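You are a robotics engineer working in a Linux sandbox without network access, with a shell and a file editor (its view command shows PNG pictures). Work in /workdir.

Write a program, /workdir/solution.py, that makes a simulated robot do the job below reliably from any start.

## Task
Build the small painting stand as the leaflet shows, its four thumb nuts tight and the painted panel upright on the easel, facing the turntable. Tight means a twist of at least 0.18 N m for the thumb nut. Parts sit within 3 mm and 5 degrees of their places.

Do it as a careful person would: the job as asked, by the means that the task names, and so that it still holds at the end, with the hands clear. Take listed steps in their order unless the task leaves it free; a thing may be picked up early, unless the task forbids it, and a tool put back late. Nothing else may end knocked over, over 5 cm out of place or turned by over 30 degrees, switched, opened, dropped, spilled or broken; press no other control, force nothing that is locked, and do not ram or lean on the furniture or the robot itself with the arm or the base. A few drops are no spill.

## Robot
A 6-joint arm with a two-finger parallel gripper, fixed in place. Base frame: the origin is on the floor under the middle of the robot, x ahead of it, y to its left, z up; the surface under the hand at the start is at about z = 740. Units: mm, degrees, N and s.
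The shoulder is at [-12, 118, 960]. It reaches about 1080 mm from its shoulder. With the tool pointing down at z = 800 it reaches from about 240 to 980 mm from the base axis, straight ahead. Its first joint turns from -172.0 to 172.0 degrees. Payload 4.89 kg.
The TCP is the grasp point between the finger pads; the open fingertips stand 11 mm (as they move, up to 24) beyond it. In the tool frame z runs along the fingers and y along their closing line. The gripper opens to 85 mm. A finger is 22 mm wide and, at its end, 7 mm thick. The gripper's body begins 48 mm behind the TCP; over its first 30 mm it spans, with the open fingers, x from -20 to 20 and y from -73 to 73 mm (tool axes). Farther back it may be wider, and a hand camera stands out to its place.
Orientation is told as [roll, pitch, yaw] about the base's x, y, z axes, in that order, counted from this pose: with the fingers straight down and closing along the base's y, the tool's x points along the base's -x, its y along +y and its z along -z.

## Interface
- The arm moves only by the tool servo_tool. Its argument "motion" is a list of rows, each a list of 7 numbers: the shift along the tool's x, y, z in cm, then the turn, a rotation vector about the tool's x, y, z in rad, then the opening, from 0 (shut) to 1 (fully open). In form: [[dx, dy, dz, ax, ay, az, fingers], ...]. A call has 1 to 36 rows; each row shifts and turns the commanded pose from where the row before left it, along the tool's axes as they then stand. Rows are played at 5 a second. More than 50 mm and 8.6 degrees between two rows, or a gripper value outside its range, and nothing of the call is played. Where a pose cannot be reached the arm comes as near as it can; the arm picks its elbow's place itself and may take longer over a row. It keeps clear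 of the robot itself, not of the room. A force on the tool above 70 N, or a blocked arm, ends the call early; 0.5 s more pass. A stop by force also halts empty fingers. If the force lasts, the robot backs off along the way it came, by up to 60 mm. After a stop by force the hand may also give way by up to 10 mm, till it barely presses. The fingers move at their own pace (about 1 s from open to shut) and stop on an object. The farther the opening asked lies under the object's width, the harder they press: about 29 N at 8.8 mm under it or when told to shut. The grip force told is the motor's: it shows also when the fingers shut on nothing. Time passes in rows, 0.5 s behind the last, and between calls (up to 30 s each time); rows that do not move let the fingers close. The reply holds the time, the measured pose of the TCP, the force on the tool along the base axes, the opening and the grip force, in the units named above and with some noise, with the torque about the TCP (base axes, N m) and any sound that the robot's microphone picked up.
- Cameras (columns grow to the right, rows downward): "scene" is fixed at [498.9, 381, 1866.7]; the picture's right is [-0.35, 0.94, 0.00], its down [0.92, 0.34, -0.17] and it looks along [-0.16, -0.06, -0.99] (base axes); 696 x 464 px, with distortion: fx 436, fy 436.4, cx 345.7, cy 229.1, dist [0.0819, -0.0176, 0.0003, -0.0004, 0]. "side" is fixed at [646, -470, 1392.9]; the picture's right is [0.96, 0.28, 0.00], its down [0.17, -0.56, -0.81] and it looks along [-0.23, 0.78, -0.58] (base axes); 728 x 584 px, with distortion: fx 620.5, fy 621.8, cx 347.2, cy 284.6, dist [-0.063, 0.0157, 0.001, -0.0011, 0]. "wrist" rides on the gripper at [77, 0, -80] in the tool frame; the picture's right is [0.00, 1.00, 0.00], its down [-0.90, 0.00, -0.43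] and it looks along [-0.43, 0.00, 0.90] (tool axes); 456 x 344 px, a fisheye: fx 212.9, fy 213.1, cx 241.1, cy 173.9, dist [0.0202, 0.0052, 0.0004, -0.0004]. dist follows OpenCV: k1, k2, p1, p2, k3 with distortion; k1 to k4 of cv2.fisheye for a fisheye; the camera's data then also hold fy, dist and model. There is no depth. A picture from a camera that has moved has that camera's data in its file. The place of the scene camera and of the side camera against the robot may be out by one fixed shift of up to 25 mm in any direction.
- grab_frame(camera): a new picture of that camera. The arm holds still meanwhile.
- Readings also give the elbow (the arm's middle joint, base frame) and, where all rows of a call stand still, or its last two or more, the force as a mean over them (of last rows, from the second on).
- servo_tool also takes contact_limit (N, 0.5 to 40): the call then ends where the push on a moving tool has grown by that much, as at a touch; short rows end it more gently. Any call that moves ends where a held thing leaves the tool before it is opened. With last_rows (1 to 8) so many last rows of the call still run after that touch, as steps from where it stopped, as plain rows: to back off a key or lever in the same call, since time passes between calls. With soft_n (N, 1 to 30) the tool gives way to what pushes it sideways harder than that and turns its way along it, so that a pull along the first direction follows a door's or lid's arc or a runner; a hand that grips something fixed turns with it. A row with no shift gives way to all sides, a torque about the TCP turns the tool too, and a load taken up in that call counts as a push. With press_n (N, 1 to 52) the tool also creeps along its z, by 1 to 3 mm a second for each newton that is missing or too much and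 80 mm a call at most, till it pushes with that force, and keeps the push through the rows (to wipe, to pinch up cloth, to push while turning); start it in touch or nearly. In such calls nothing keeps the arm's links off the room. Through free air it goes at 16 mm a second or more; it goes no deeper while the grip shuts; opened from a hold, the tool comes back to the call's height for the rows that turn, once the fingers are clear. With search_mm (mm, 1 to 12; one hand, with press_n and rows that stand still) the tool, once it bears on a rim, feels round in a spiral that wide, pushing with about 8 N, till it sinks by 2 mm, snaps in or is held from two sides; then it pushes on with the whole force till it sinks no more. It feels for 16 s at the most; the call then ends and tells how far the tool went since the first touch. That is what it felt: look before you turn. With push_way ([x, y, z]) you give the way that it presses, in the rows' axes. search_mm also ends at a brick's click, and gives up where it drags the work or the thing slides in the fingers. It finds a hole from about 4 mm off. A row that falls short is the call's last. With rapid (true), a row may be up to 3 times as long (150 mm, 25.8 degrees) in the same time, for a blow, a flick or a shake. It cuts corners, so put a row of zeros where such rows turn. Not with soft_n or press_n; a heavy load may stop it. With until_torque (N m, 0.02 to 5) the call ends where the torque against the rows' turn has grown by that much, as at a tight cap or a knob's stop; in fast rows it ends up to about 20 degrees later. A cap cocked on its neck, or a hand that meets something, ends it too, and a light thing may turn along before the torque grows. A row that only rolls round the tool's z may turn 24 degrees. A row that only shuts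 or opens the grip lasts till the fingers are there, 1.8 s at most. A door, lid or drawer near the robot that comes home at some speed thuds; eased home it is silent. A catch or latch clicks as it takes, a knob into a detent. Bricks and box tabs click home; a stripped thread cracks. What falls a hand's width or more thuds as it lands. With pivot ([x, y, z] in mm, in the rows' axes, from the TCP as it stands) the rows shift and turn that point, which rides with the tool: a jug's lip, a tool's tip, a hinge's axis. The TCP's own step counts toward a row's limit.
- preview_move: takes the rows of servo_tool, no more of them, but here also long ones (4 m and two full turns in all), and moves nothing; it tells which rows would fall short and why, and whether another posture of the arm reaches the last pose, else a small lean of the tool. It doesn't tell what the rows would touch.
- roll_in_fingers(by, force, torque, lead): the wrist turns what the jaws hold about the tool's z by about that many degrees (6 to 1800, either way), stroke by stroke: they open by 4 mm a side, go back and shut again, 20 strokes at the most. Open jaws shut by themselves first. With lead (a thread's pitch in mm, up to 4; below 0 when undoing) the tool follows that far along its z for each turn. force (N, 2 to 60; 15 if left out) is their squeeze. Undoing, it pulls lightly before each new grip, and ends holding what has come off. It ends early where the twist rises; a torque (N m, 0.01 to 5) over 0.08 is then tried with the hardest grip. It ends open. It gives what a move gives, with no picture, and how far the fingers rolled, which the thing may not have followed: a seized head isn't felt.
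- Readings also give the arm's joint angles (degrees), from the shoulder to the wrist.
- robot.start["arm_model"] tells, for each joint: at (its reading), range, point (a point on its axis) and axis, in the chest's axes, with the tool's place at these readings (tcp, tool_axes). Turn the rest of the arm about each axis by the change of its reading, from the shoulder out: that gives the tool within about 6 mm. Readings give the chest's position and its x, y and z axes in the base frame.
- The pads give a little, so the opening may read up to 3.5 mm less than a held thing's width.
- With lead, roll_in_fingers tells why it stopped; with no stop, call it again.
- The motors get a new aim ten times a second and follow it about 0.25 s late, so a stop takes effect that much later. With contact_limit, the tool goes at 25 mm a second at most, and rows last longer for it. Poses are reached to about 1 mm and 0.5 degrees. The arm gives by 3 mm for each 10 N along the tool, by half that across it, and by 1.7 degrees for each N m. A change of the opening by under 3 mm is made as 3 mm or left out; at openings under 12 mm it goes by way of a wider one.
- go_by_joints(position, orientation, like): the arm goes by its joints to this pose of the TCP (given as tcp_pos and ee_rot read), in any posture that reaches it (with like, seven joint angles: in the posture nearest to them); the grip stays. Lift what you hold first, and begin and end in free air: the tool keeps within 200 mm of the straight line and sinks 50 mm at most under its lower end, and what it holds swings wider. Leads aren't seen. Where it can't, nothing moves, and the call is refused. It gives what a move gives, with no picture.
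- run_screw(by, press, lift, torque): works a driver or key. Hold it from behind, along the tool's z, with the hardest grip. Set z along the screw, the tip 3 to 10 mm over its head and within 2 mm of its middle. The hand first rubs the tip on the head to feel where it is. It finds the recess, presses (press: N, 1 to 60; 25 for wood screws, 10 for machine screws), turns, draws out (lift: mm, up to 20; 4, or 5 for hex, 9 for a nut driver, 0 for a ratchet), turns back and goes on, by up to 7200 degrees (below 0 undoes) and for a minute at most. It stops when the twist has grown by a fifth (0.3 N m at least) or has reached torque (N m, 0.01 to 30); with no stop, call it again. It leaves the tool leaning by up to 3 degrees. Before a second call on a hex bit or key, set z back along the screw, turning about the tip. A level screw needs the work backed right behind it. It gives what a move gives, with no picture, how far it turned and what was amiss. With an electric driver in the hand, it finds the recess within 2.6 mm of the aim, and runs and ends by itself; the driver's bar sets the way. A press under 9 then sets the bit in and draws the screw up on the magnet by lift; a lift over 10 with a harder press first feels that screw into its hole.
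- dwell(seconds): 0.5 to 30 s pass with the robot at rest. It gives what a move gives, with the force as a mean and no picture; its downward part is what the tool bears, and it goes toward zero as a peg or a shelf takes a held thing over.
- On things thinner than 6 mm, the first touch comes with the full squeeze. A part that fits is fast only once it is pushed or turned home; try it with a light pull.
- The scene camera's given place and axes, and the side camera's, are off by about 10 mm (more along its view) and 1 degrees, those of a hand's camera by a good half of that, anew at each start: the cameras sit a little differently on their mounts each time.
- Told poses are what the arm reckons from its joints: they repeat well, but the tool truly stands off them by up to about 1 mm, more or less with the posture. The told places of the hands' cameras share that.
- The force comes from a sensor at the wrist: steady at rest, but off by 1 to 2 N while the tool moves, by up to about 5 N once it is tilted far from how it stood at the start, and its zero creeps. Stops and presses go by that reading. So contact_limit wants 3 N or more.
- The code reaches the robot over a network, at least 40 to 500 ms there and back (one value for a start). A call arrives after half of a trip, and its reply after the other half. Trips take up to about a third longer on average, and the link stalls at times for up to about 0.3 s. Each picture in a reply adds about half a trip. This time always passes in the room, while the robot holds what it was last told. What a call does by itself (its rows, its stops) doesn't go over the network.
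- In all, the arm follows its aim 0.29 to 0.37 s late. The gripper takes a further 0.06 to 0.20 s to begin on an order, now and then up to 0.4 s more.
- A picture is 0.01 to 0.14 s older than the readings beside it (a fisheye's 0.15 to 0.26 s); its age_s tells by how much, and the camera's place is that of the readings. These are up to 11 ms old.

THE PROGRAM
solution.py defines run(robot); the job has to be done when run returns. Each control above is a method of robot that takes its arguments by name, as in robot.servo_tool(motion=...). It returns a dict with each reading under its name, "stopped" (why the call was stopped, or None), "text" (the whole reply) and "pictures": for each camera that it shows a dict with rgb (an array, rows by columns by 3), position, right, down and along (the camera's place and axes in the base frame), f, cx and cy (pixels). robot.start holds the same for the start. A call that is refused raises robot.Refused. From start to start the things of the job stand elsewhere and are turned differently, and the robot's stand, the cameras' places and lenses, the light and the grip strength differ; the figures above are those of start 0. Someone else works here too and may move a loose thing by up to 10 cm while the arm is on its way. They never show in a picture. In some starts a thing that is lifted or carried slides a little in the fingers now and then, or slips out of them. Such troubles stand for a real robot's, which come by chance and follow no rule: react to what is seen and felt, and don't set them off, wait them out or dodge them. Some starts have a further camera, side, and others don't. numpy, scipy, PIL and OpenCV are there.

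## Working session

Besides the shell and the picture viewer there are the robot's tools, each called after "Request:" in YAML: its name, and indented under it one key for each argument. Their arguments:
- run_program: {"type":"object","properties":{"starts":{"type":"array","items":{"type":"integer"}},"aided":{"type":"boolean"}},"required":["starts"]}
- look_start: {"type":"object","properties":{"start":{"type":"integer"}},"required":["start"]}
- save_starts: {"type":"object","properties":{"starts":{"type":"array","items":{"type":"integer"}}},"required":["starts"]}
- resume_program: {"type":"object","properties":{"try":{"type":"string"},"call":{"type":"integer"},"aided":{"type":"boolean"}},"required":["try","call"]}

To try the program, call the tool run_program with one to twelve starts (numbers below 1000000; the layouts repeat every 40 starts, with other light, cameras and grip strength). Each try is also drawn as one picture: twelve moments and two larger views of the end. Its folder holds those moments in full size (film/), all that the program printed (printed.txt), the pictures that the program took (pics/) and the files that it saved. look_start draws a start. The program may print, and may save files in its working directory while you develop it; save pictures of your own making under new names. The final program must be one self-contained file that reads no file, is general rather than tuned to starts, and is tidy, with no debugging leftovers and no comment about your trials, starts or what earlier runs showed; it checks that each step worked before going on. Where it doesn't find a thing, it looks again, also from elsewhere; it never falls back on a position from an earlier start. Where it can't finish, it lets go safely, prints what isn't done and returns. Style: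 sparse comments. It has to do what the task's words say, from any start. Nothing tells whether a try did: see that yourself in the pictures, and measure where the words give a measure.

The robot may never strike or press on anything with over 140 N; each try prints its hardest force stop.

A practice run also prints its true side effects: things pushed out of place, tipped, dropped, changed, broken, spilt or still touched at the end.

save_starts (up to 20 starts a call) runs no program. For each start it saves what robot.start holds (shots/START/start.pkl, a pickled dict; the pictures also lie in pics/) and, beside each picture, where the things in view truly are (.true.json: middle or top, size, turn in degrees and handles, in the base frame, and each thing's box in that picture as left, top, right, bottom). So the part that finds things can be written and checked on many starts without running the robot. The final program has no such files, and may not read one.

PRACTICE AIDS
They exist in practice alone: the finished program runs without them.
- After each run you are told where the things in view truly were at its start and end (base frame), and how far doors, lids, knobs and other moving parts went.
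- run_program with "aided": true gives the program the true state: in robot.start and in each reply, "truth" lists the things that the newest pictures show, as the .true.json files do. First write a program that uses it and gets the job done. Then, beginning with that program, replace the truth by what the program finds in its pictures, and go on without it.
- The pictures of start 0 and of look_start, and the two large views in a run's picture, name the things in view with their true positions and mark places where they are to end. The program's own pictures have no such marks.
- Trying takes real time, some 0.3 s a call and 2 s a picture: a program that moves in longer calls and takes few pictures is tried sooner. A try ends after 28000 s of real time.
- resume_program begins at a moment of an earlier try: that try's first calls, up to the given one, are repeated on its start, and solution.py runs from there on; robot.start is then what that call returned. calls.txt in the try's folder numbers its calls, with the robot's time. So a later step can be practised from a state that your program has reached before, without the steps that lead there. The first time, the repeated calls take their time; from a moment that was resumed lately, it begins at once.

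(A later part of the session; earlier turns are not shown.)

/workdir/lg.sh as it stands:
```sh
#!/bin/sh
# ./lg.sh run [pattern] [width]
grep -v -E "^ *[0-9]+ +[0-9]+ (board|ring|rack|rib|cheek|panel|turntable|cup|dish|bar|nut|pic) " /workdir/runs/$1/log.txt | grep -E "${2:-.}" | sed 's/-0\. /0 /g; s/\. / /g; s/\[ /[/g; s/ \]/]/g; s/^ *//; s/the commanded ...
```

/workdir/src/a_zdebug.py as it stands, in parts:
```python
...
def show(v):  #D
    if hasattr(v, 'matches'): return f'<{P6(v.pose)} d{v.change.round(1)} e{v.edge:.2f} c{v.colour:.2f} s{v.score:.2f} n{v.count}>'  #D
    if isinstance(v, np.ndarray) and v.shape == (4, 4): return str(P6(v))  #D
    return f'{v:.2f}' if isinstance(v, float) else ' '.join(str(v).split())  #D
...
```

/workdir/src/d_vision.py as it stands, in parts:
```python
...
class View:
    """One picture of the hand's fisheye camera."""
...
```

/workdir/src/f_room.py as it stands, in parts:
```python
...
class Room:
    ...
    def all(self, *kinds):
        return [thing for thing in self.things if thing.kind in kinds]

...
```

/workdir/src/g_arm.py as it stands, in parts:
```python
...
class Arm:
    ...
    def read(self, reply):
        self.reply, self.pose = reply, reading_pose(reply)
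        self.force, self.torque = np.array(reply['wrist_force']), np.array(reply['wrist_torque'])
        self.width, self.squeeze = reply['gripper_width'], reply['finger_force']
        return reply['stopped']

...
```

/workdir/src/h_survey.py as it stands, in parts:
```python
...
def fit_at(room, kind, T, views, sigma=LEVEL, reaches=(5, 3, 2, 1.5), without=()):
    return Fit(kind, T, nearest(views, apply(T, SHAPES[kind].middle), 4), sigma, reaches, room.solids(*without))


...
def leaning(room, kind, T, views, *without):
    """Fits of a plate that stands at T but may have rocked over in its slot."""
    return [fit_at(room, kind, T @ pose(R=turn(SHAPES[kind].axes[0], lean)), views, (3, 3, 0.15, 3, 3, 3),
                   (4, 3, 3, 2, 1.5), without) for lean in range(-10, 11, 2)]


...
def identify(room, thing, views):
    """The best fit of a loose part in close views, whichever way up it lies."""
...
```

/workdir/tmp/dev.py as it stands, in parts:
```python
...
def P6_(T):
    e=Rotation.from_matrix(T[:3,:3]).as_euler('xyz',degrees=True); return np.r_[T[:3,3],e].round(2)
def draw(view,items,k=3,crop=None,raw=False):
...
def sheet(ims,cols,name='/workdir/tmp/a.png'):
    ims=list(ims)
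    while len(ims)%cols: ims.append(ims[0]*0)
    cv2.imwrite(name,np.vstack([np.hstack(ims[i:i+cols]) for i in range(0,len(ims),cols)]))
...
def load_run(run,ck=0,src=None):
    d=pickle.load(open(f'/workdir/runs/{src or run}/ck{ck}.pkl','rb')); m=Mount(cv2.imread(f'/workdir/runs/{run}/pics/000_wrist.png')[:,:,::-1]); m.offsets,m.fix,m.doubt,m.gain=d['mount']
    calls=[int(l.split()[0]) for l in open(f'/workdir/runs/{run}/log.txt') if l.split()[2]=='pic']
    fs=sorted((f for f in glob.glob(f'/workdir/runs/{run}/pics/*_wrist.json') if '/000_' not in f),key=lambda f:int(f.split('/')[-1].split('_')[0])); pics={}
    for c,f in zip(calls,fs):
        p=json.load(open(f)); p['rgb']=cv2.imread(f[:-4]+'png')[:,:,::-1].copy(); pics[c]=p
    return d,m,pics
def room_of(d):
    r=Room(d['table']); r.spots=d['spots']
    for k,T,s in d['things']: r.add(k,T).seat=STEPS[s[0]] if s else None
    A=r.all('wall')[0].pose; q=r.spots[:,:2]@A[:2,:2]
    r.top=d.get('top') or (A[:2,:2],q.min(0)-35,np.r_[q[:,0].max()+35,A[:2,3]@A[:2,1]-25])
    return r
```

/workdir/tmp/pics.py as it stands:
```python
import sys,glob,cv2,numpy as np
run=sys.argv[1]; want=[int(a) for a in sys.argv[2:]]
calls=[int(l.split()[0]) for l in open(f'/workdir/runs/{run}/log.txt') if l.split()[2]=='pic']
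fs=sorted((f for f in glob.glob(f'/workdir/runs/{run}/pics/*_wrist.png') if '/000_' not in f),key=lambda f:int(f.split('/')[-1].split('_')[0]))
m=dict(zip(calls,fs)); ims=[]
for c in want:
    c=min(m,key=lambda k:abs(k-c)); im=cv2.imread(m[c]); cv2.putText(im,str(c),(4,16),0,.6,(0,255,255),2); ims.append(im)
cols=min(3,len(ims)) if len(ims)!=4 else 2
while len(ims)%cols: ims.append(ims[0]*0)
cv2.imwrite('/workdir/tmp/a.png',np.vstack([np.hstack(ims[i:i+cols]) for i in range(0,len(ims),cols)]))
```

```bash
cd /workdir && python3 tmp/pics.py 030_start128 243 245 247 249 && cat src/d_vision.py && cat tmp/f2.py
```

```text
# ---------------------------------------------------------------- pictures

WOOD = np.array([215.0, 195.0, 155.0])
COLOURS = {'base': 'steel', 'deck': 'pale', 'ring': 'pale', 'rib': 'metal', 'cheek': 'metal', 'bar': 'blue',
           'panel': 'paint', 'nut': 'dark', 'turntable': 'dark', 'cup': 'red', 'dish': 'yellow', 'rack': 'brown',
           'board': 'brown', 'leaflet': 'pale'}
FAINT = ('cheek', 'panel')  # their colours hardly stand out from what is behind them


def ramp(value, low, high):
    return np.clip((value - low) / (high - low), 0, 1)


def tints(rgb):
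    """The well-lit pixels, and how their colours depart from the table top's usual one."""
    pixels = rgb[::2, ::2].reshape(-1, 3) + 1.0
    pixels = pixels[(pixels[:, 1] > 90) & (pixels[:, 0] < 254)]
    return pixels, np.diff(np.log(pixels / WOOD), axis=1)


def colour_maps(rgb, gain):
    """How well each pixel fits each of the kit's colours, from 0 to 1."""
    r, g, b = np.moveaxis(cv2.GaussianBlur(rgb.astype(np.float32), (0, 0), 0.6) * gain + 4, -1, 0)
    burnt = ramp(rgb.min(-1).astype(np.float32), 235, 250)
    top, cool = np.maximum(np.maximum(r, g), b), b / r
    grey = ramp(cool, 0.82, 0.96) * ramp(cool, 1.75, 1.5)
    maps = {'blue': ramp(b / np.maximum(r, g), 1.35, 1.8) * ramp(b, 45, 70),
            'red': ramp(r / g, 1.45, 1.9) * ramp(b / g, 0.6, 0.8),
            'yellow': ramp(g / b, 1.45, 1.9) * ramp(g / r, 0.7, 0.8) * ramp(g, 90, 130),
            'dark': ramp(top, 205, 150) * np.maximum(grey, ramp(top, 135, 95) * ramp(cool, 0.7, 0.88) * (cool < 1)),
            'steel': ramp(cool, 0.95, 1.1) * ramp(cool, 1.8, 1.55) * ramp(g, 205, 170) * ramp(g, 45, 65),
            'pale': np.maximum(grey * ramp(g, 145, 180), burnt),
            'metal': np.maximum(grey * ramp(g, 70, 100), burnt),
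            'brown': ramp(g / r, 0.88, 0.84) * ramp(g / r, 0.55, 0.62) * ramp(b / g, 0.95, 0.88)}
    maps['paint'] = np.maximum.reduce([maps['blue'], maps['yellow'], maps['pale']])
    maps['wood'] = ramp(cool, 0.92, 0.84) * ramp(g / r, 0.83, 0.87) * ramp(g / b, 1.6, 1.45) * ramp(g, 80, 110)
    maps['hole'] = ramp(cv2.GaussianBlur(g, (0, 0), 4) / g, 1.02, 1.3)
    return {name: m.astype(np.float32) for name, m in maps.items()}


def sample(image, uv):
    uv = uv.astype(np.float32)
    return cv2.remap(image, uv[..., 0], uv[..., 1], cv2.INTER_LINEAR, borderMode=cv2.BORDER_REPLICATE)


class Mount:
    """The hand camera's errors: its told place against the arm's readings, its seat on the hand, its colours."""

    def __init__(self, rgb):
        self.offsets, self.fix, self.doubt, self.gain = [], np.eye(4), 9.0, np.ones(3)
        bins = np.linspace(-0.2, 0.2, 41)
        counts = cv2.GaussianBlur(np.histogram2d(*tints(rgb)[1].T, bins)[0], (0, 0), 2, borderType=cv2.BORDER_CONSTANT)
        self.cast = bins[list(np.unravel_index(counts.argmax(), counts.shape))] + 0.005

    def balance(self, rgb):
        """Per-channel gain that brings the table top to its usual colour; the last one if little of it shows."""
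        pixels, tint = tints(rgb)
        wood = (np.abs(tint - self.cast) < 0.05).all(1)
        if wood.sum() > 600:
            self.gain = WOOD / np.median(pixels[wood], axis=0)
        return self.gain


def camera_pose(picture):
    u, _, v = np.linalg.svd(np.array([picture[k] for k in ('right', 'down', 'along')], float).T)
    return pose(picture['position'], u @ v)


class View:
    """One picture of the hand's fisheye camera."""

    def __init__(self, picture, mount, opening):
        self.mount, self.fingers, self.rgb = mount, finger_boxes(opening), picture['rgb']
        self.told = shifted(camera_pose(picture), -np.median(mount.offsets, axis=0))
        self.tool = self.told @ inv(CAMERA)
        self.focal, self.centre = np.array([picture['f'], picture['fy']]), np.array([picture['cx'], picture['cy']])
        self.bend = np.r_[np.array(picture['dist'], float)[::-1], 1]
        self.maps = colour_maps(self.rgb, mount.balance(self.rgb))
        self.light = cv2.GaussianBlur((self.rgb.astype(np.float32) / 255) ** 2.2, (0, 0), 0.5)

    @property
    def camera(self):
        return self.told @ self.mount.fix

    def project(self, P, camera=None):
        camera = self.camera if camera is None else camera
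        x, y, z = np.tensordot(camera[:3, :3].T, P - camera[:3, 3], (1, -1))
        r = np.sqrt(x * x + y * y) + 1e-9
        t = np.arctan2(r, z)
        scale = t * np.polyval(self.bend, t * t) / r
        return np.stack([x * scale * self.focal[0] + self.centre[0], y * scale * self.focal[1] + self.centre[1]], -1)

    def ray(self, uv):
        m = (uv - self.centre) / self.focal
        r = t = np.linalg.norm(m, axis=-1, keepdims=True) + 1e-9
        for _ in range(6):
            t = r / np.polyval(self.bend, t * t)
        return np.concatenate([m / r * np.sin(t), np.cos(t)], -1) @ self.camera[:3, :3].T

    def shows(self, P, others=()):
        """Which points lie in the picture and aren't behind the fingers or the other (shape, pose) things."""
        uv, eye = self.project(P), self.camera[:3, 3]
        height, width = self.rgb.shape[:2]
        seen = ((uv > 3).all(1) & (uv[:, 0] < width - 4) & (uv[:, 1] < height - 4)
                & (np.linalg.norm(uv - self.centre, axis=1) < 1.08 * self.focal[0]))
        if not seen.any():
            return seen
        local, lens = apply(inv(self.tool), P), apply(inv(self.tool), eye)
        behind = seen & (local[:, 0] - lens[0] < (20 - lens[0]) / (35 - lens[2]) * (local[:, 2] - lens[2]))
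        if behind.any():
            low, high = self.fingers[:, 0] - self.mount.doubt, self.fingers[:, 1] + self.mount.doubt
            start, end = ray_span(local[behind, None], lens - local[behind, None], low, high)
            seen[behind] = ~(end > start).any(1)
        middle = P.mean(0)
        ray, spread = middle - eye, np.linalg.norm(P - middle, axis=1).max()
        for shape, T in others:
            offset = T[:3, :3] @ shape.middle + T[:3, 3] - eye
            offset -= ray * min(1, max(0, offset @ ray / (ray @ ray)))
            if offset @ offset < (spread + shape.radius) ** 2 and seen.any():
                seen[seen] = ~shape.hides(apply(inv(T), P[seen]), apply(inv(T), eye))
        return seen

    def clear(self):
        """Where the picture shows the room and not the hand, at a quarter of its size."""
        height, width = self.rgb.shape[:2]
        uv = np.dstack(np.meshgrid(np.arange(0, width + 3, 4.0), np.arange(0, height + 3, 4.0)))
        P = self.camera[:3, 3] + 400 * self.ray(uv)
        return self.shows(P.reshape(-1, 3)).reshape(uv.shape[:2]).astype(np.float32)

    def match(self, kind, T, reach, others=()):
        """Looks across each visible edge of the model for the edge in the picture, up to reach pixels away."""
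        shape, rough = SHAPES[kind], reach > 3
        P, along, out = shape.edges(apply(inv(T), self.camera[:3, 3]))
        seen = self.shows(apply(T, P), [(shape, T), *others])
        P, along, out = P[seen], along[seen], out[seen]
        if not len(P):
            return Matches(self, P, *np.zeros((2, 0, 2)), *np.zeros((3, 0)))
        uv, ahead, aside, below = self.project(apply(T, [P, P + 0.1 * along, P + 0.1 * out, shape.far_edge(P)]))
        t = unit(ahead - uv)
        n = t[:, ::-1] * (-1, 1)
        n *= np.where(((aside - uv) * n).sum(1) < 0, -1, 1)[:, None]
        s = np.arange(-reach - 3, reach + 3.1, 0.5)
        line = uv[:, None] + s[:, None] * n[:, None]
        own = sample(self.maps[COLOURS[kind]], line)
        s = s[5:-5]
        step = (own[:, :-10] + own[:, 2:-8] + own[:, 3:-7] - own[:, 7:-3] - own[:, 8:-2] - own[:, 10:]) / 3
        if rough:
            strength = contrast = np.maximum(step, 0)
            rank = strength
        else:
            light = sum(sample(self.light, line + k * t[:, None]) for k in (-0.8, 0, 0.8))
            strength = np.linalg.norm(light[:, 6:-4] - light[:, 4:-6], axis=2)
            contrast = 2.5 * strength / (np.linalg.norm(light[:, 5:-5], axis=2) + 0.15)
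            rank = np.sqrt(contrast) * (0.4 + np.clip(step, -0.3, 1))
            side_face = ((below - uv) * n).sum(1, keepdims=True)
            rank[(side_face > 1) & (s > np.maximum(0.55 * side_face, 1))] = 0
        peak = np.zeros_like(rank, bool)
        peak[:, 1:-1] = (strength[:, 1:-1] >= strength[:, 2:]) & (strength[:, 1:-1] > strength[:, :-2])
        k = np.argmax(peak * rank * np.exp(-0.5 * (s / (1.2 * reach)) ** 2), axis=1).clip(1, len(s) - 2)
        i = np.arange(len(k))
        a, b, c = strength[i, k - 1], strength[i, k], strength[i, k + 1]
        off = s[k] + 0.5 * np.clip(0.5 * (a - c) / np.minimum(a - 2 * b + c, -1e-6), -1, 1)
        weight = (peak & (rank > 0))[i, k] * ramp(contrast[i, k], 0.12, 0.5)
        return Matches(self, P, uv + off[:, None] * n, n, weight, off, step[:, len(s) // 2])


class Matches:
    def __init__(self, view, P, uv, normal, weight, off, step):
        self.view, self.P, self.uv, self.normal = view, P, uv, normal
        self.weight, self.off, self.step = weight, off, step

    def errors(self, T, camera=None):
        return ((self.view.project(apply(T, self.P), camera) - self.uv) * self.normal).sum(-1)


def nudged(x):
    return x + 1e-3 * np.eye(len(x) + 1, len(x), -1)


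def descend(errors, weight, x, sigma, scale):
    """A robust Gauss-Newton step from the errors at nudged(x); x is held towards zero with the spread sigma."""
    hold = 1 / np.maximum(np.asarray(sigma, float), 1e-3) ** 2
    J, step = (errors[1:] - errors[0]).T / 1e-3, np.zeros(len(x))
    for _ in range(4):
        w = weight / (1 + ((errors[0] + J @ step) / scale) ** 2) / max(0.6, 1.5 * scale) ** 2
        step = -np.linalg.solve(J.T @ (J * w[:, None]) + np.diag(hold), J.T @ (w * errors[0]) + hold * x)
    return x + step


def agreement(matches):
    """The share of the model's edges that the pictures bear out, by sharp edges and by colour."""
    count = sum(len(m.P) for m in matches)
    if count < 8:
        return 0.0, 0.0
    return (sum((np.sqrt(m.weight) * ramp(np.abs(m.off), 1.3, 0.6)).sum() for m in matches) / count,
            sum(m.step.sum() for m in matches) / count)


class Fit:
    """Moves a model until its edges lie on those in the views; sigma is its freedom in the frame about."""

    def __init__(self, kind, T, views, sigma, reaches=(3, 2, 1.5), others=(), about=None):
        about = pose(apply(T, SHAPES[kind].middle)) if about is None else about
        rest, x = inv(about) @ T, np.zeros(6)

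        def placed(v):
            return about @ from_twist(v) @ rest

        for reach in reaches if views else ():
            matches = [view.match(kind, placed(x), reach, others) for view in views]
            poses = np.array([placed(v) for v in nudged(x)])
            x = descend(np.hstack([m.errors(poses) for m in matches]), np.hstack([m.weight for m in matches]), x,
                        sigma, reach / 4)
        self.kind, self.pose, self.change = kind, placed(x), x
        self.matches = [view.match(kind, self.pose, 1.5, others) for view in views]
        self.count = sum(len(m.P) for m in self.matches)
        self.edge, self.colour = agreement(self.matches)
        self.score = (self.edge + self.colour) / 2


def nearest(views, p, count):
    shown = [view for view in views if view.shows(p + 20 * np.r_[np.eye(3), -np.eye(3)]).any()]
    return sorted(shown, key=lambda view: np.linalg.norm(view.camera[:3, 3] - p))[:count]


def calibrate(mount, bodies, views):
    """Finds the camera's true place on the hand from level (kind, pose) bodies; returns their poses."""
    free = np.array([30, 30, 30, 0, 0, 10.0])

    def unpack(v):
        return from_twist(v[:6]), [T @ from_twist(v[6 * k + 6:6 * k + 12]) for k, (_, T) in enumerate(bodies)]

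    def errors(v):
        fix, poses = unpack(v)
        return np.concatenate([m.errors(poses[k], m.view.told @ fix) for k, m in matches])

    x, sigma = np.zeros(6 + 6 * len(bodies)), np.r_[[8] * 3, [0.8] * 3, np.tile(free, len(bodies))]
    matches = []
    for k, (kind, T) in enumerate(bodies):
        for view in nearest(views, T[:3, 3], 11 if kind == 'base' else 8):
            fit = Fit(kind, T, [view], (15, 15, 15, 1.5, 1.5, 5), (12, 8, 5, 3, 2))
            if fit.edge > 0.6:
                matches.append((k, fit.matches[0]))
    for scale, reach in ((5, 0), (2, 0), (0.7, 0), (0.5, 2.5), (0.4, 1.5)):
        if reach:
            mount.fix, poses = unpack(x)
            mount.doubt = 2.0
            matches = [(k, m.view.match(bodies[k][0], poses[k], reach)) for k, m in matches]
        x = descend(np.array([errors(v) for v in nudged(x)]), np.hstack([m.weight for _, m in matches]), x, sigma,
                    scale)
    mount.fix, poses = unpack(x)
    return poses, agreement([m for _, m in matches])[0]
exec(open('/workdir/tmp/dev.py').read()); exec(open('/workdir/tmp/layout.py').read())
def note(*a): pass
class R: pass
def chain(arm,room,th,step):
    seat=Seat(room.all(step.support)[0].pose@step.seat,step.depth); planner=functools.partial(plan_move,arm,room,th,seat)
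    for _ in range(4):
        t0=time.time(); q=planner()
        if not q:
            s=plan_drag(arm,room,th,planner); print('  shove',s and (P6_(s[0]),s[1]),round(time.time()-t0))
            if not s: return
            th.pose=shifted(th.pose,s[1]); continue
        print('  plan',round(q.cost,1),'grip',P6_(q.grip.pose),'lean',angle((q.pick@q.grip.pose)[:3,2],-Z).round(),angle((q.place@q.grip.pose)[:3,2],-Z).round(),'hinged',q.source.flat is not None,'direct',q.seat is seat,q.pick_opening,round(time.time()-t0))
        th.pose=q.place
        if q.seat is seat: return
if __name__=='__main__':
  R.start=pickle.load(open('/workdir/shots/7/start.pkl','rb')); arm=Arm(R)
  d,m,pics=load_run('025_start47',16); room=room_of(d); th=room.all('panel')[0]
  th.pose=resting('panel',th.pose[:3,:3],*(th.middle[:2]+(-10,10)),room.floor(th.middle))
  views=[View(pics[c],m,85) for c in (692,694)]; t0=time.time(); f=identify(room,th,views); print(show(f),time.time()-t0); th.pose=painted_first(f.pose,views,th.pose); print(P6_(th.pose))
  chain(arm,room,th,STEPS[15])
  R.start=pickle.load(open('/workdir/shots/0/start.pkl','rb')); arm=Arm(R)
  for cs in ((529,531),(540,542)):
    d,m,pics=load_run('025_start40',9); room=room_of(d); th=min(room.all('cheek'),key=lambda t:np.linalg.norm(t.pose[:2,3]-(600,108)))
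    th.pose=shifted(th.pose,(-8,6,12))
    views=[View(pics[c],m,85) for c in cs]; t0=time.time(); f=identify(room,th,views); print(show(f),time.time()-t0); th.pose=f.pose
    chain(arm,room,th,STEPS[8])
  R.start=pickle.load(open('/workdir/shots/21/start.pkl','rb')); arm=Arm(R); room=true_room(21)
  for st in STEPS[:10]:
    th=[t for t in room.all(st.kind) if not t.seat]
    if th: th[0].pose=room.all(st.support)[0].pose@st.seat; th[0].seat=st
  chain(arm,room,min(room.all('bar'),key=lambda t:t.pose[2,3]),STEPS[10])
```

View /workdir/tmp/a.png

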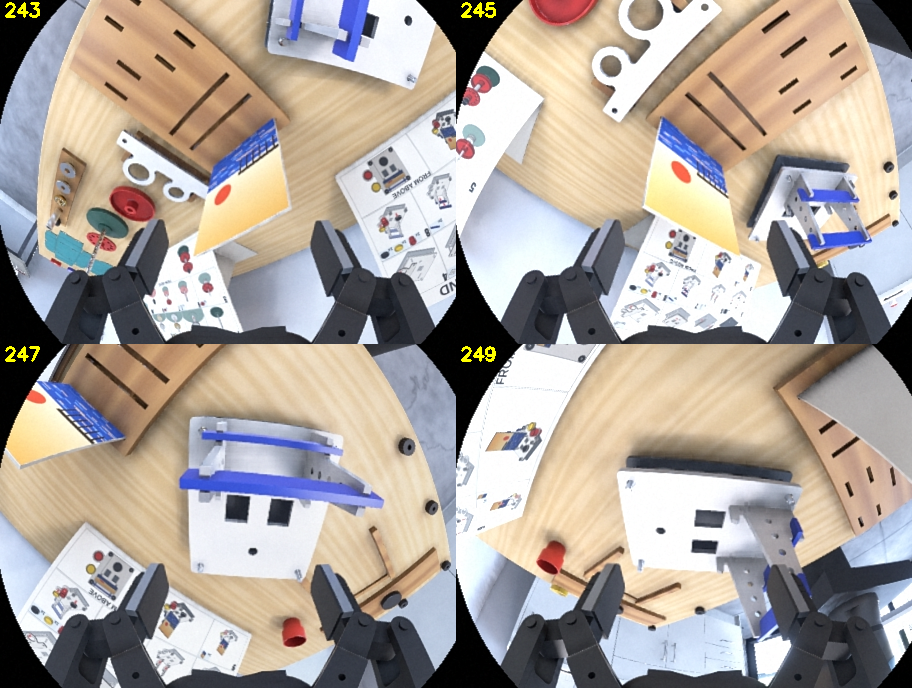

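```bash
cd /workdir && cat > tmp/i1.py <<'E'
exec(open('/workdir/tmp/dev.py').read())
def note(*a): pass
d,m,pics=load_run('030_start128',7); room=room_of(d); th=room.all('panel')[0]
print(P6_(th.pose))
views=[View(pics[c],m,85) for c in (243,245)]
f0=fit_at(room,'panel',th.pose,views,(5,5,3,1,1,4),(7,5,3,2,1.5),[th]); print(show(f0))
for f in leaning(room,'panel',th.pose,views,th): print(show(f))
f=identify(room,th,views); print('->',show(f))
f=max(leaning(room,'panel',th.pose,views,th),key=lambda f:f.edge)
sheet([draw(v,[('panel',f.pose)],2) for v in views],2)
E
python3 tmp/i1.py; grep -h "inspect panel" runs/02[568]_*/log.txt runs/030_*/log.txt | sed 's/-0\. /0 /g; s/\. / /g' | grep -E "74[3-7]\.?[0-9]* " | awk '{print $(NF-3),$(NF-2),$(NF-1),$NF}' | tr '\n' ';'
```

```text
[557.64 276.31 745.48   1.1   -2.36 -45.77]
<[558.  279.1 743.7   3.4  -0.2 -45.4] d[ 0.1 -2.1 -1.9  3.2 -0.1  0.4] e0.70 c0.20 s0.45 n372>
<[550.6 271.4 746.7 -13.1  -1.4 -45.5] d[-1.4 -1.5  0.  -2.2  3.7  0.1] e0.21 c0.11 s0.16 n363>
<[556.  271.1 746.2  -7.9  -6.7 -46.6] d[-4.9  0.6 -0.  -3.9 -2.3 -0.9] e0.28 c0.15 s0.22 n376>
<[556.  272.1 746.2  -6.6  -5.8 -46.2] d[-3.3  1.4  0.  -3.7 -1.2 -0.5] e0.30 c0.13 s0.21 n377>
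<[556.8 275.1 745.5  -2.2  -3.6 -45.3] d[-3.  -0.6  0.  -0.4 -1.4  0.5] e0.34 c0.16 s0.25 n375>
<[558.  278.2 745.6   2.6  -1.1 -45.4] d[-2.2 -3.4  0.1  3.4 -1.6  0.5] e0.50 c0.25 s0.38 n374>
<[558.3 279.6 745.4   4.   -0.1 -45.3] d[-0.1 -2.4 -0.2  3.7 -0.5  0.6] e0.71 c0.24 s0.48 n376>
<[558.3 279.6 745.3   4.   -0.1 -45.3] d[ 2.1 -0.2 -0.2  2.2  0.9  0.5] e0.72 c0.24 s0.48 n376>
<[559.  280.3 745.3   5.5   0.3 -45.5] d[ 3.8  0.6 -0.2  2.2  1.6  0.2] e0.66 c0.04 s0.35 n376>
<[558.9 280.6 745.    5.5   0.2 -45. ] d[ 5.9  3.1 -0.2  0.7  3.   0.7] e0.68 c0.04 s0.36 n375>
<[561.9 280.3 746.1  10.9  -3.7 -45.6] d[ 0.8  3.4  0.   0.3 -2.3  0.2] e0.28 c0.10 s0.19 n377>
<[561.5 280.1 746.1  13.1  -1.  -44.2] d[ 3.5 -0.3  0.   2.4 -0.4  1.6] e0.20 c0.11 s0.15 n376>
-> <[371.6 517.8 784.9 -90.    0.  175. ] d[-0.  -0.2  0.3 -0.  -0.   0. ] e0.91 c0.83 s0.85 n217>
e0.74 c0.38 s0.64 n371>;e0.81 c0.55 s0.71 n381>;e0.87 c0.51 s0.77 n380>;e0.77 c0.37 s0.67 n381>;e0.85 c0.42 s0.75 n373>;e0.82 c0.34 s0.72 n381>;e0.89 c0.40 s0.79 n381>;e0.76 c0.39 s0.66 n382>;e0.73 c0.29 s0.63 n378>;e0.79 c0.51 s0.69 n381>;e0.84 c0.34 s0.74 n381>;e0.86 c0.62 s0.76 n381>;e0.84 c0.14 s0.74 n376>;e0.81 c0.36 s0.71 n373>;e0.92 c0.58 s0.82 n373>;e0.79 c0.35 s0.69 n364>;e0.86 c0.50 s0.76 n372>;e0.79 c0.37 s0.75 n381>;e0.86 c0.41 s0.83 n381>;e0.82 c0.50 s0.80 n381>;e0.83 c0.50 s0.81 n374>;e0.83 c0.35 s0.78 n381>;e0.92 c0.42 s0.88 n381>;e0.91 c0.47 s0.88 n381>;e0.86 c0.40 s0.82 n381>;e0.86 c0.50 s0.84 n376>;e0.88 c0.42 s0.85 n378>;e0.77 c0.48 s0.74 n376>;e0.93 c0.43 s0.90 n373>;e0.43 c0.36 s0.29 n257>;e0.82 c0.29 s0.76 n371>;e0.80 c0.31 s0.75 n376>;e0.89 c0.47 s0.86 n379>;
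```

View /workdir/tmp/a.png

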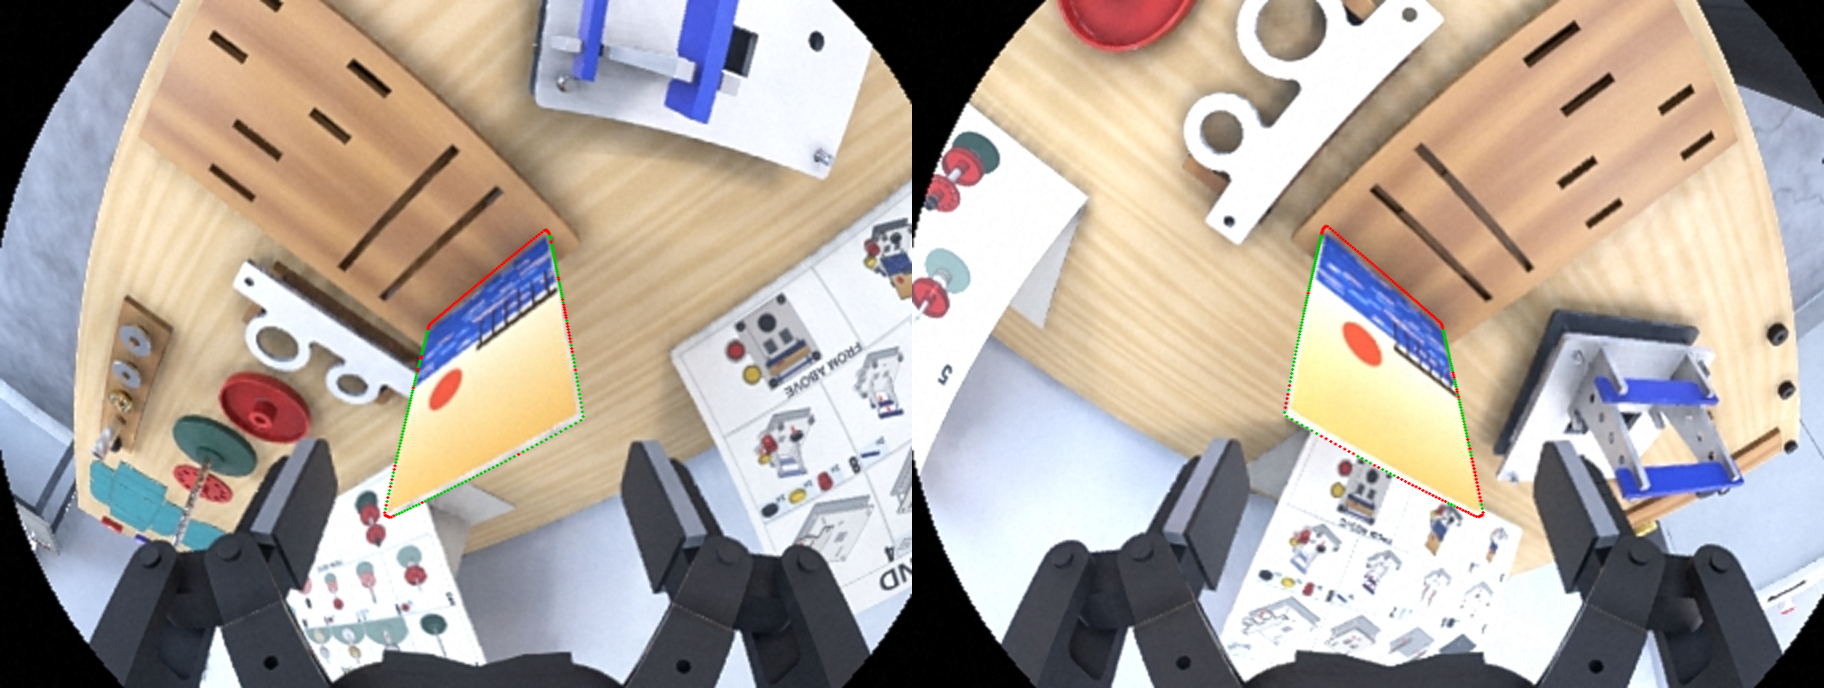

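```bash
cd /workdir && for s in 118 123 127; do echo == $s; ./lg.sh 030_start$s "STEP|TROUBLE|DROP|inspect|drag|candidate|SOUND|aside|pick|grip|pinch|touch|holes" 215 | awk '/DROP (cheek|panel)/{f=1} f' | head -42; done; grep -h "dragged\|drag " runs/030_start141/log.txt
```

```text
== 118
196   434 DROP cheek 6 15 [513.8 327.9 846.2 -0.4 -0.3 -46.4]
197   435 TROUBLE Slipped('dropped')
205   449 holes [np.float32(0.4), np.float32(0.36), np.float32(0.36), np.float32(0.33), np.float32(0.37), np.float32(0.32), np.float32(0.4), np.float32(0.36), np.float32(0.34), np.float32(0.33), np.float32(0.34), np
205   449 inspect cheek <[530 251.6 752.2 -28.4 -60.5 -15.6] d[3.7 2.3 21.5 32.8 25.6 -7.6] e0.70 c0.51 s0.59 n379>
209   471 holes [np.float32(0.35), np.float32(0.34), np.float32(0.4), np.float32(0.36), np.float32(0.36), np.float32(0.36), np.float32(0.37), np.float32(0.36), np.float32(0.43), np.float32(0.33), np.float32(0.38), n
209   471 inspect cheek <[530.6 251.5 752.6 -29 -60.3 -14.9] d[0 0 0 0 0 -0.] e0.75 c0.49 s0.61 n357>
213   493 inspect cheek <[572.4 80.3 758.2 0 0.1 -44.8] d[4.5 -3.3 0 4.3 4.4 0.1] e0.71 c0.77 s0.74 n354>
216   501 pick <[572.3 80.1 758.2 0 0.1 -44.8] d[-0.1 -0.2 0 0 0 0] e0.96 c0.83 s0.89 n169> 0.10 [0 9 118.2 180 0 -90] [578.9 86.6 876.5 179.9 0 -134.8] False [484.2 401.8 785.2 0 0 -47.2]
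221   508 grip 6.00 35.60 [0.2 -0.2 0.6] [-0.7 0.6 0.4 0.2 0.1 -0.1]
230   523 STEP 5 cheek cpu 180.87
236   533 holes [np.float32(0.39), np.float32(0.38), np.float32(0.39), np.float32(0.38), np.float32(0.38), np.float32(0.35), np.float32(0.45), np.float32(0.4), np.float32(0.45), np.float32(0.34), np.float32(0.47), n
236   533 inspect cheek <[530.4 251.3 752.5 -28.4 -60.2 -15.4] d[0 0 0 0 0 0.] e0.77 c0.50 s0.63 n361>
236   533 drag [483.4 302.4 818.7 180 0 -47.4] [-139.9 -128.6 0]
240   554 touch [484.6 302.4 816.8 179.8 -0.2 -47.3] [0.7 0.4 1.1]
242   564 dragged [344.9 174.9 770.7 179.9 -0.1 -47.3] [0.5 0.8 0.3] 
249   578 holes [np.float32(0.51), np.float32(0.45), np.float32(0.39), np.float32(0.34), np.float32(0.4), np.float32(0.36), np.float32(0.47), np.float32(0.47), np.float32(0.45), np.float32(0.36), np.float32(0.42), n
249   578 inspect cheek <[426.1 6.2 743.8 -132.5 -90 -79.8] d[-3.1 -6.2 0 0 0 -0.2] e0.25 c0.19 s0.20 n206>
249   578 TROUBLE Trouble('the cheek is not where it was put')
255   602 holes [np.float32(0.42), np.float32(0.41), np.float32(0.39), np.float32(0.38), np.float32(0.43), np.float32(0.38), np.float32(0.41), np.float32(0.4), np.float32(0.43), np.float32(0.39), np.float32(0.43), n
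255   602 inspect cheek <[425.3 7.1 743.8 -115.9 -90 -96.6] d[-3.7 -6 0 0 0 0] e0.24 c0.19 s0.20 n206>
271   634 holes [np.float32(0.41), np.float32(0.4), np.float32(0.34), np.float32(0.32), np.float32(0.26), np.float32(0.25), np.float32(0.4), np.float32(0.39), np.float32(0.31), np.float32(0.29), np.float32(0.26), np
271   634 candidate cheek <[516.8 239.2 765.7 -166.7 -87.2 145.3] d[3.4 4.4 19.3 -1.5 -2.4 -5.5] e0.45 c0.46 s0.43 n518>
275   655 holes [np.float32(0.39), np.float32(0.38), np.float32(0.42), np.float32(0.35), np.float32(0.38), np.float32(0.36), np.float32(0.39), np.float32(0.39), np.float32(0.45), np.float32(0.34), np.float32(0.42), 
275   655 inspect cheek <[515.5 237.5 768.5 16 -90 -40.1] d[-0.3 -0.3 0.6 0 0 0.2] e0.35 c0.33 s0.32 n355>
277   674 holes [np.float32(0.35), np.float32(0.34), np.float32(0.39), np.float32(0.33), np.float32(0.36), np.float32(0.34), np.float32(0.39), np.float32(0.37), np.float32(0.42), np.float32(0.34), np.float32(0.38), 
277   674 inspect cheek <[516 237.4 768.2 -103.7 -90 78.2] d[0 0 0.2 0 0 0] e0.32 c0.34 s0.31 n548>
279   690 holes [np.float32(0.38), np.float32(0.36), np.float32(0.37), np.float32(0.33), np.float32(0.35), np.float32(0.33), np.float32(0.41), np.float32(0.4), np.float32(0.4), np.float32(0.39), np.float32(0.38), np
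279   690 inspect cheek <[516.5 237.6 768.4 88.9 -90 -115.4] d[-0.1 -0.2 -0.3 0 0 0] e0.32 c0.33 s0.31 n725>
281   709 holes [np.float32(0.36), np.float32(0.36), np.float32(0.37), np.float32(0.35), np.float32(0.35), np.float32(0.35), np.float32(0.41), np.float32(0.41), np.float32(0.4), np.float32(0.34), np.float32(0.38), n
281   709 inspect cheek <[517.2 239 767.9 43.5 -90 -70.8] d[0 0.1 0.7 0 0 0] e0.37 c0.28 s0.31 n725>
298   742 holes [np.float32(0.38), np.float32(0.36), np.float32(0.31), np.float32(0.28), np.float32(0.22), np.float32(0.21), np.float32(0.36), np.float32(0.35), np.float32(0.28), np.float32(0.27), np.float32(0.21), 
315   772 holes [np.float32(0.41), np.float32(0.37), np.float32(0.35), np.float32(0.32), np.float32(0.28), np.float32(0.27), np.float32(0.39), np.float32(0.36), np.float32(0.32), np.float32(0.31), np.float32(0.29), 
315   772 TROUBLE Lost('it is not to be found')
317   791 STEP 6 end cpu 322.95
== 123
281   634 DROP panel 10 16 [387.4 432.5 864.8 -12 0 -65.2]
282   636 TROUBLE Slipped('dropped')
290   649 inspect panel <[271.1 481 771.7 90 0 24.9] d[0.2 -0.7 -5.4 0 0 -0.1] e0.55 c0.51 s0.51 n262>
294   674 inspect panel <[276.8 475.5 774.1 -90 0 -155.1] d[1.3 0.7 -4.2 0 0 -0.3] e0.88 c0.66 s0.75 n243>
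298   700 inspect panel <[272.5 475.7 782.1 90 0 24.9] d[0.7 -1 3.6 0 0 -0.4] e0.71 c0.59 s0.63 n362>
300   714 TROUBLE Trouble('the hand met something on its way')
308   729 inspect panel <[353.2 313.1 771.9 90 0 -154.9] d[1.3 -0.4 -6.3 0 0 -0.1] e0.48 c0.43 s0.44 n232>
310   744 inspect panel <[354.7 313.8 771.8 90 0 -154.9] d[-0.2 -0.1 0.3 0 0 0] e0.43 c0.36 s0.29 n257>
359   828 TROUBLE Lost('it is not to be found')
361   843 STEP 8 end cpu 294.40
== 127
217   493 DROP panel 8 18 [637.8 -4.7 930.3 -9.7 0.5 -89.7]
218   495 TROUBLE Slipped('dropped')
226   512 inspect panel <[644.3 8.6 785.7 -14.2 6.9 -90.3] d[4.2 3.3 0 6.4 -1.5 -0.7] e0.35 c0.21 s0.28 n421>
230   530 inspect panel <[634.5 8.2 786.7 -90 0 90.4] d[5.9 -0.8 0 0 0 0] e0.29 c0.25 s0.25 n475>
263   594 candidate panel <[756.5 -543.7 740.5 88 -1.3 92] d[6.2 -10.2 1 1.3 -1.9 2] e0.64 c0.61 s0.60 n529>
268   620 inspect panel <[932 -718.8 742.5 -90 0 90] d[-2.4 0.2 0 0 0 1.3] e0.19 c0.13 s0.14 n437>
268   620 candidate panel <[542.2 114.7 783.3 -89.2 0.1 -179.6] d[1 6.1 -2.1 -0.8 -0.1 0.4] e0.49 c0.36 s0.40 n1006>
272   642 inspect panel <[542.9 112.5 773.7 -90 0 -179.6] d[0.5 -2.3 -4.8 0 0 -0.1] e0.71 c0.69 s0.68 n233>
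275   659 pick <[543.4 111.8 773.7 90 0 0.2] d[0.3 -0.7 0 0 0 -0.1] e0.74 c0.37 s0.55 n133> 11.05 [0 0 193.2 180 0 180] [544 -54.8 870.3 120 0 -179.6] True [619.7 30 795.1 -12 0 -89.7]
279   666 pinch 0.00 16.40 [1 -0.1 10.3] [0.5 0.2 0.2]
280   667 TROUBLE Slipped('it slipped out of the fingers')
288   684 inspect panel <[541 115.7 782.2 90 0 0.4] d[-0.6 0 1.1 0 0 -0.1] e0.62 c0.57 s0.58 n374>
290   700 inspect panel <[541.4 115.5 781.4 90 0 0.3] d[-0.9 0 2.8 0 0 -0.4] e0.59 c0.54 s0.54 n560>
292   720 inspect panel <[541.8 115.3 780.3 90 0 0.3] d[-0.5 -0.3 2.2 0 0 -0.5] e0.50 c0.50 s0.48 n635>
294   737 inspect panel <[543.7 -62.4 772.9 90 0 179.7] d[2.5 -1.3 -1.8 0 0 0.6] e0.59 c0.51 s0.53 n414>
327   796 candidate panel <[763.2 -540.9 741 88.4 -2 91.3] d[5.4 -11.2 1 1.9 -1.6 6.3] e0.65 c0.60 s0.61 n510>
332   823 inspect panel <[935.6 -715.9 742.5 90 0 -91.1] d[-0.6 0.1 0 0 0 0.5] e0.23 c0.15 s0.17 n435>
332   823 candidate panel <[542.3 115.6 782.8 88.3 -0.4 0.2] d[0.8 4.5 -1.3 -1.7 -0.4 0.2] e0.52 c0.36 s0.42 n1006>
336   845 inspect panel <[542 115.4 783.2 92.4 -0.1 0.4] d[0 0 -0.2 0 0 0] e0.76 c0.62 s0.67 n327>
339   860 pick <[540.8 115.7 783.7 92.5 -0.1 0.5] d[-1 0.3 0.4 0.1 0 0.1] e0.37 c0.29 s0.33 n132> 8.46 [0 0 188.2 180 0 0] [543 -47.5 877.3 -120 -0.1 0.4] True [619.7 30 795.1 -12 0 -89.7]
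339   860 TROUBLE Trouble('it is no longer where it was')
346   879 inspect panel <[543.1 116.9 778.7 94.3 0.6 0.5] d[0.2 0.4 -1.1 0 0 0] e0.86 c0.38 s0.52 n174>
348   894 inspect panel <[545.8 -62.6 773.3 -90 0 0.4] d[2.2 -0.1 -4.4 0 0 -0.2] e0.67 c0.42 s0.44 n258>
350   910 inspect panel <[548.2 -61.6 768.4 -90 0 0.4] d[0.5 0.1 -1 0 0 -0.3] e0.78 c0.54 s0.61 n380>
350   910 drag [548.3 -77.6 786.7 -180 -30 90.4] [0.2 -30 0]
354   947 touch [547.8 -76.3 766.2 179.8 -30.1 90.4] [1.2 0.5 -1.8]
356   951 dragged [548 -104.9 765.7 179.8 -30.4 90.5] [-0.2 4.9 6.4] 
363   964 inspect panel <[546.6 83.2 769.2 90 0 0.3] d[-0.1 -0.3 0.2 0 0 0.1] e0.47 c0.32 s0.37 n326>
365   978 inspect panel <[543 78.6 777.3 90 0 0.3] d[0.4 0.5 1.8 0 0 0.4] e0.43 c0.36 s0.37 n435>
367   996 inspect panel <[543 77.9 777.3 90 0 0.3] d[0.3 0.8 1.9 0 0 0.3] e0.41 c0.35 s0.36 n582>
369  1018 inspect panel <[541.5 82.8 780.5 90 0 0.3] d[-0.4 0.6 0.8 0 0 0.3] e0.37 c0.31 s0.32 n529>
369  1018 TROUBLE Trouble('the panel is not where it was put')
375  1046 inspect panel <[542.8 123.6 777.4 -90 0 -179.8] d[0.2 0.4 -0.4 0 0 0] e0.69 c0.53 s0.59 n283>
252   567 drag [678.2 443.3 784.9 180. 30. 45.6] [-21.4 21. 0. ]
259   623 dragged [656.9 464.8 780.2 179.8 30. 45.7] [-1.4 -0.1 4.9] 
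```

```bash
cd /workdir && python3 - <<'E'
import cv2,numpy as np
ims=[cv2.imread(f'runs/030_start{s}/film.png')[600:] for s in (118,123,127,114)]
cv2.imwrite('tmp/a.png',np.vstack(ims))
E
```

```text
(no output)
```

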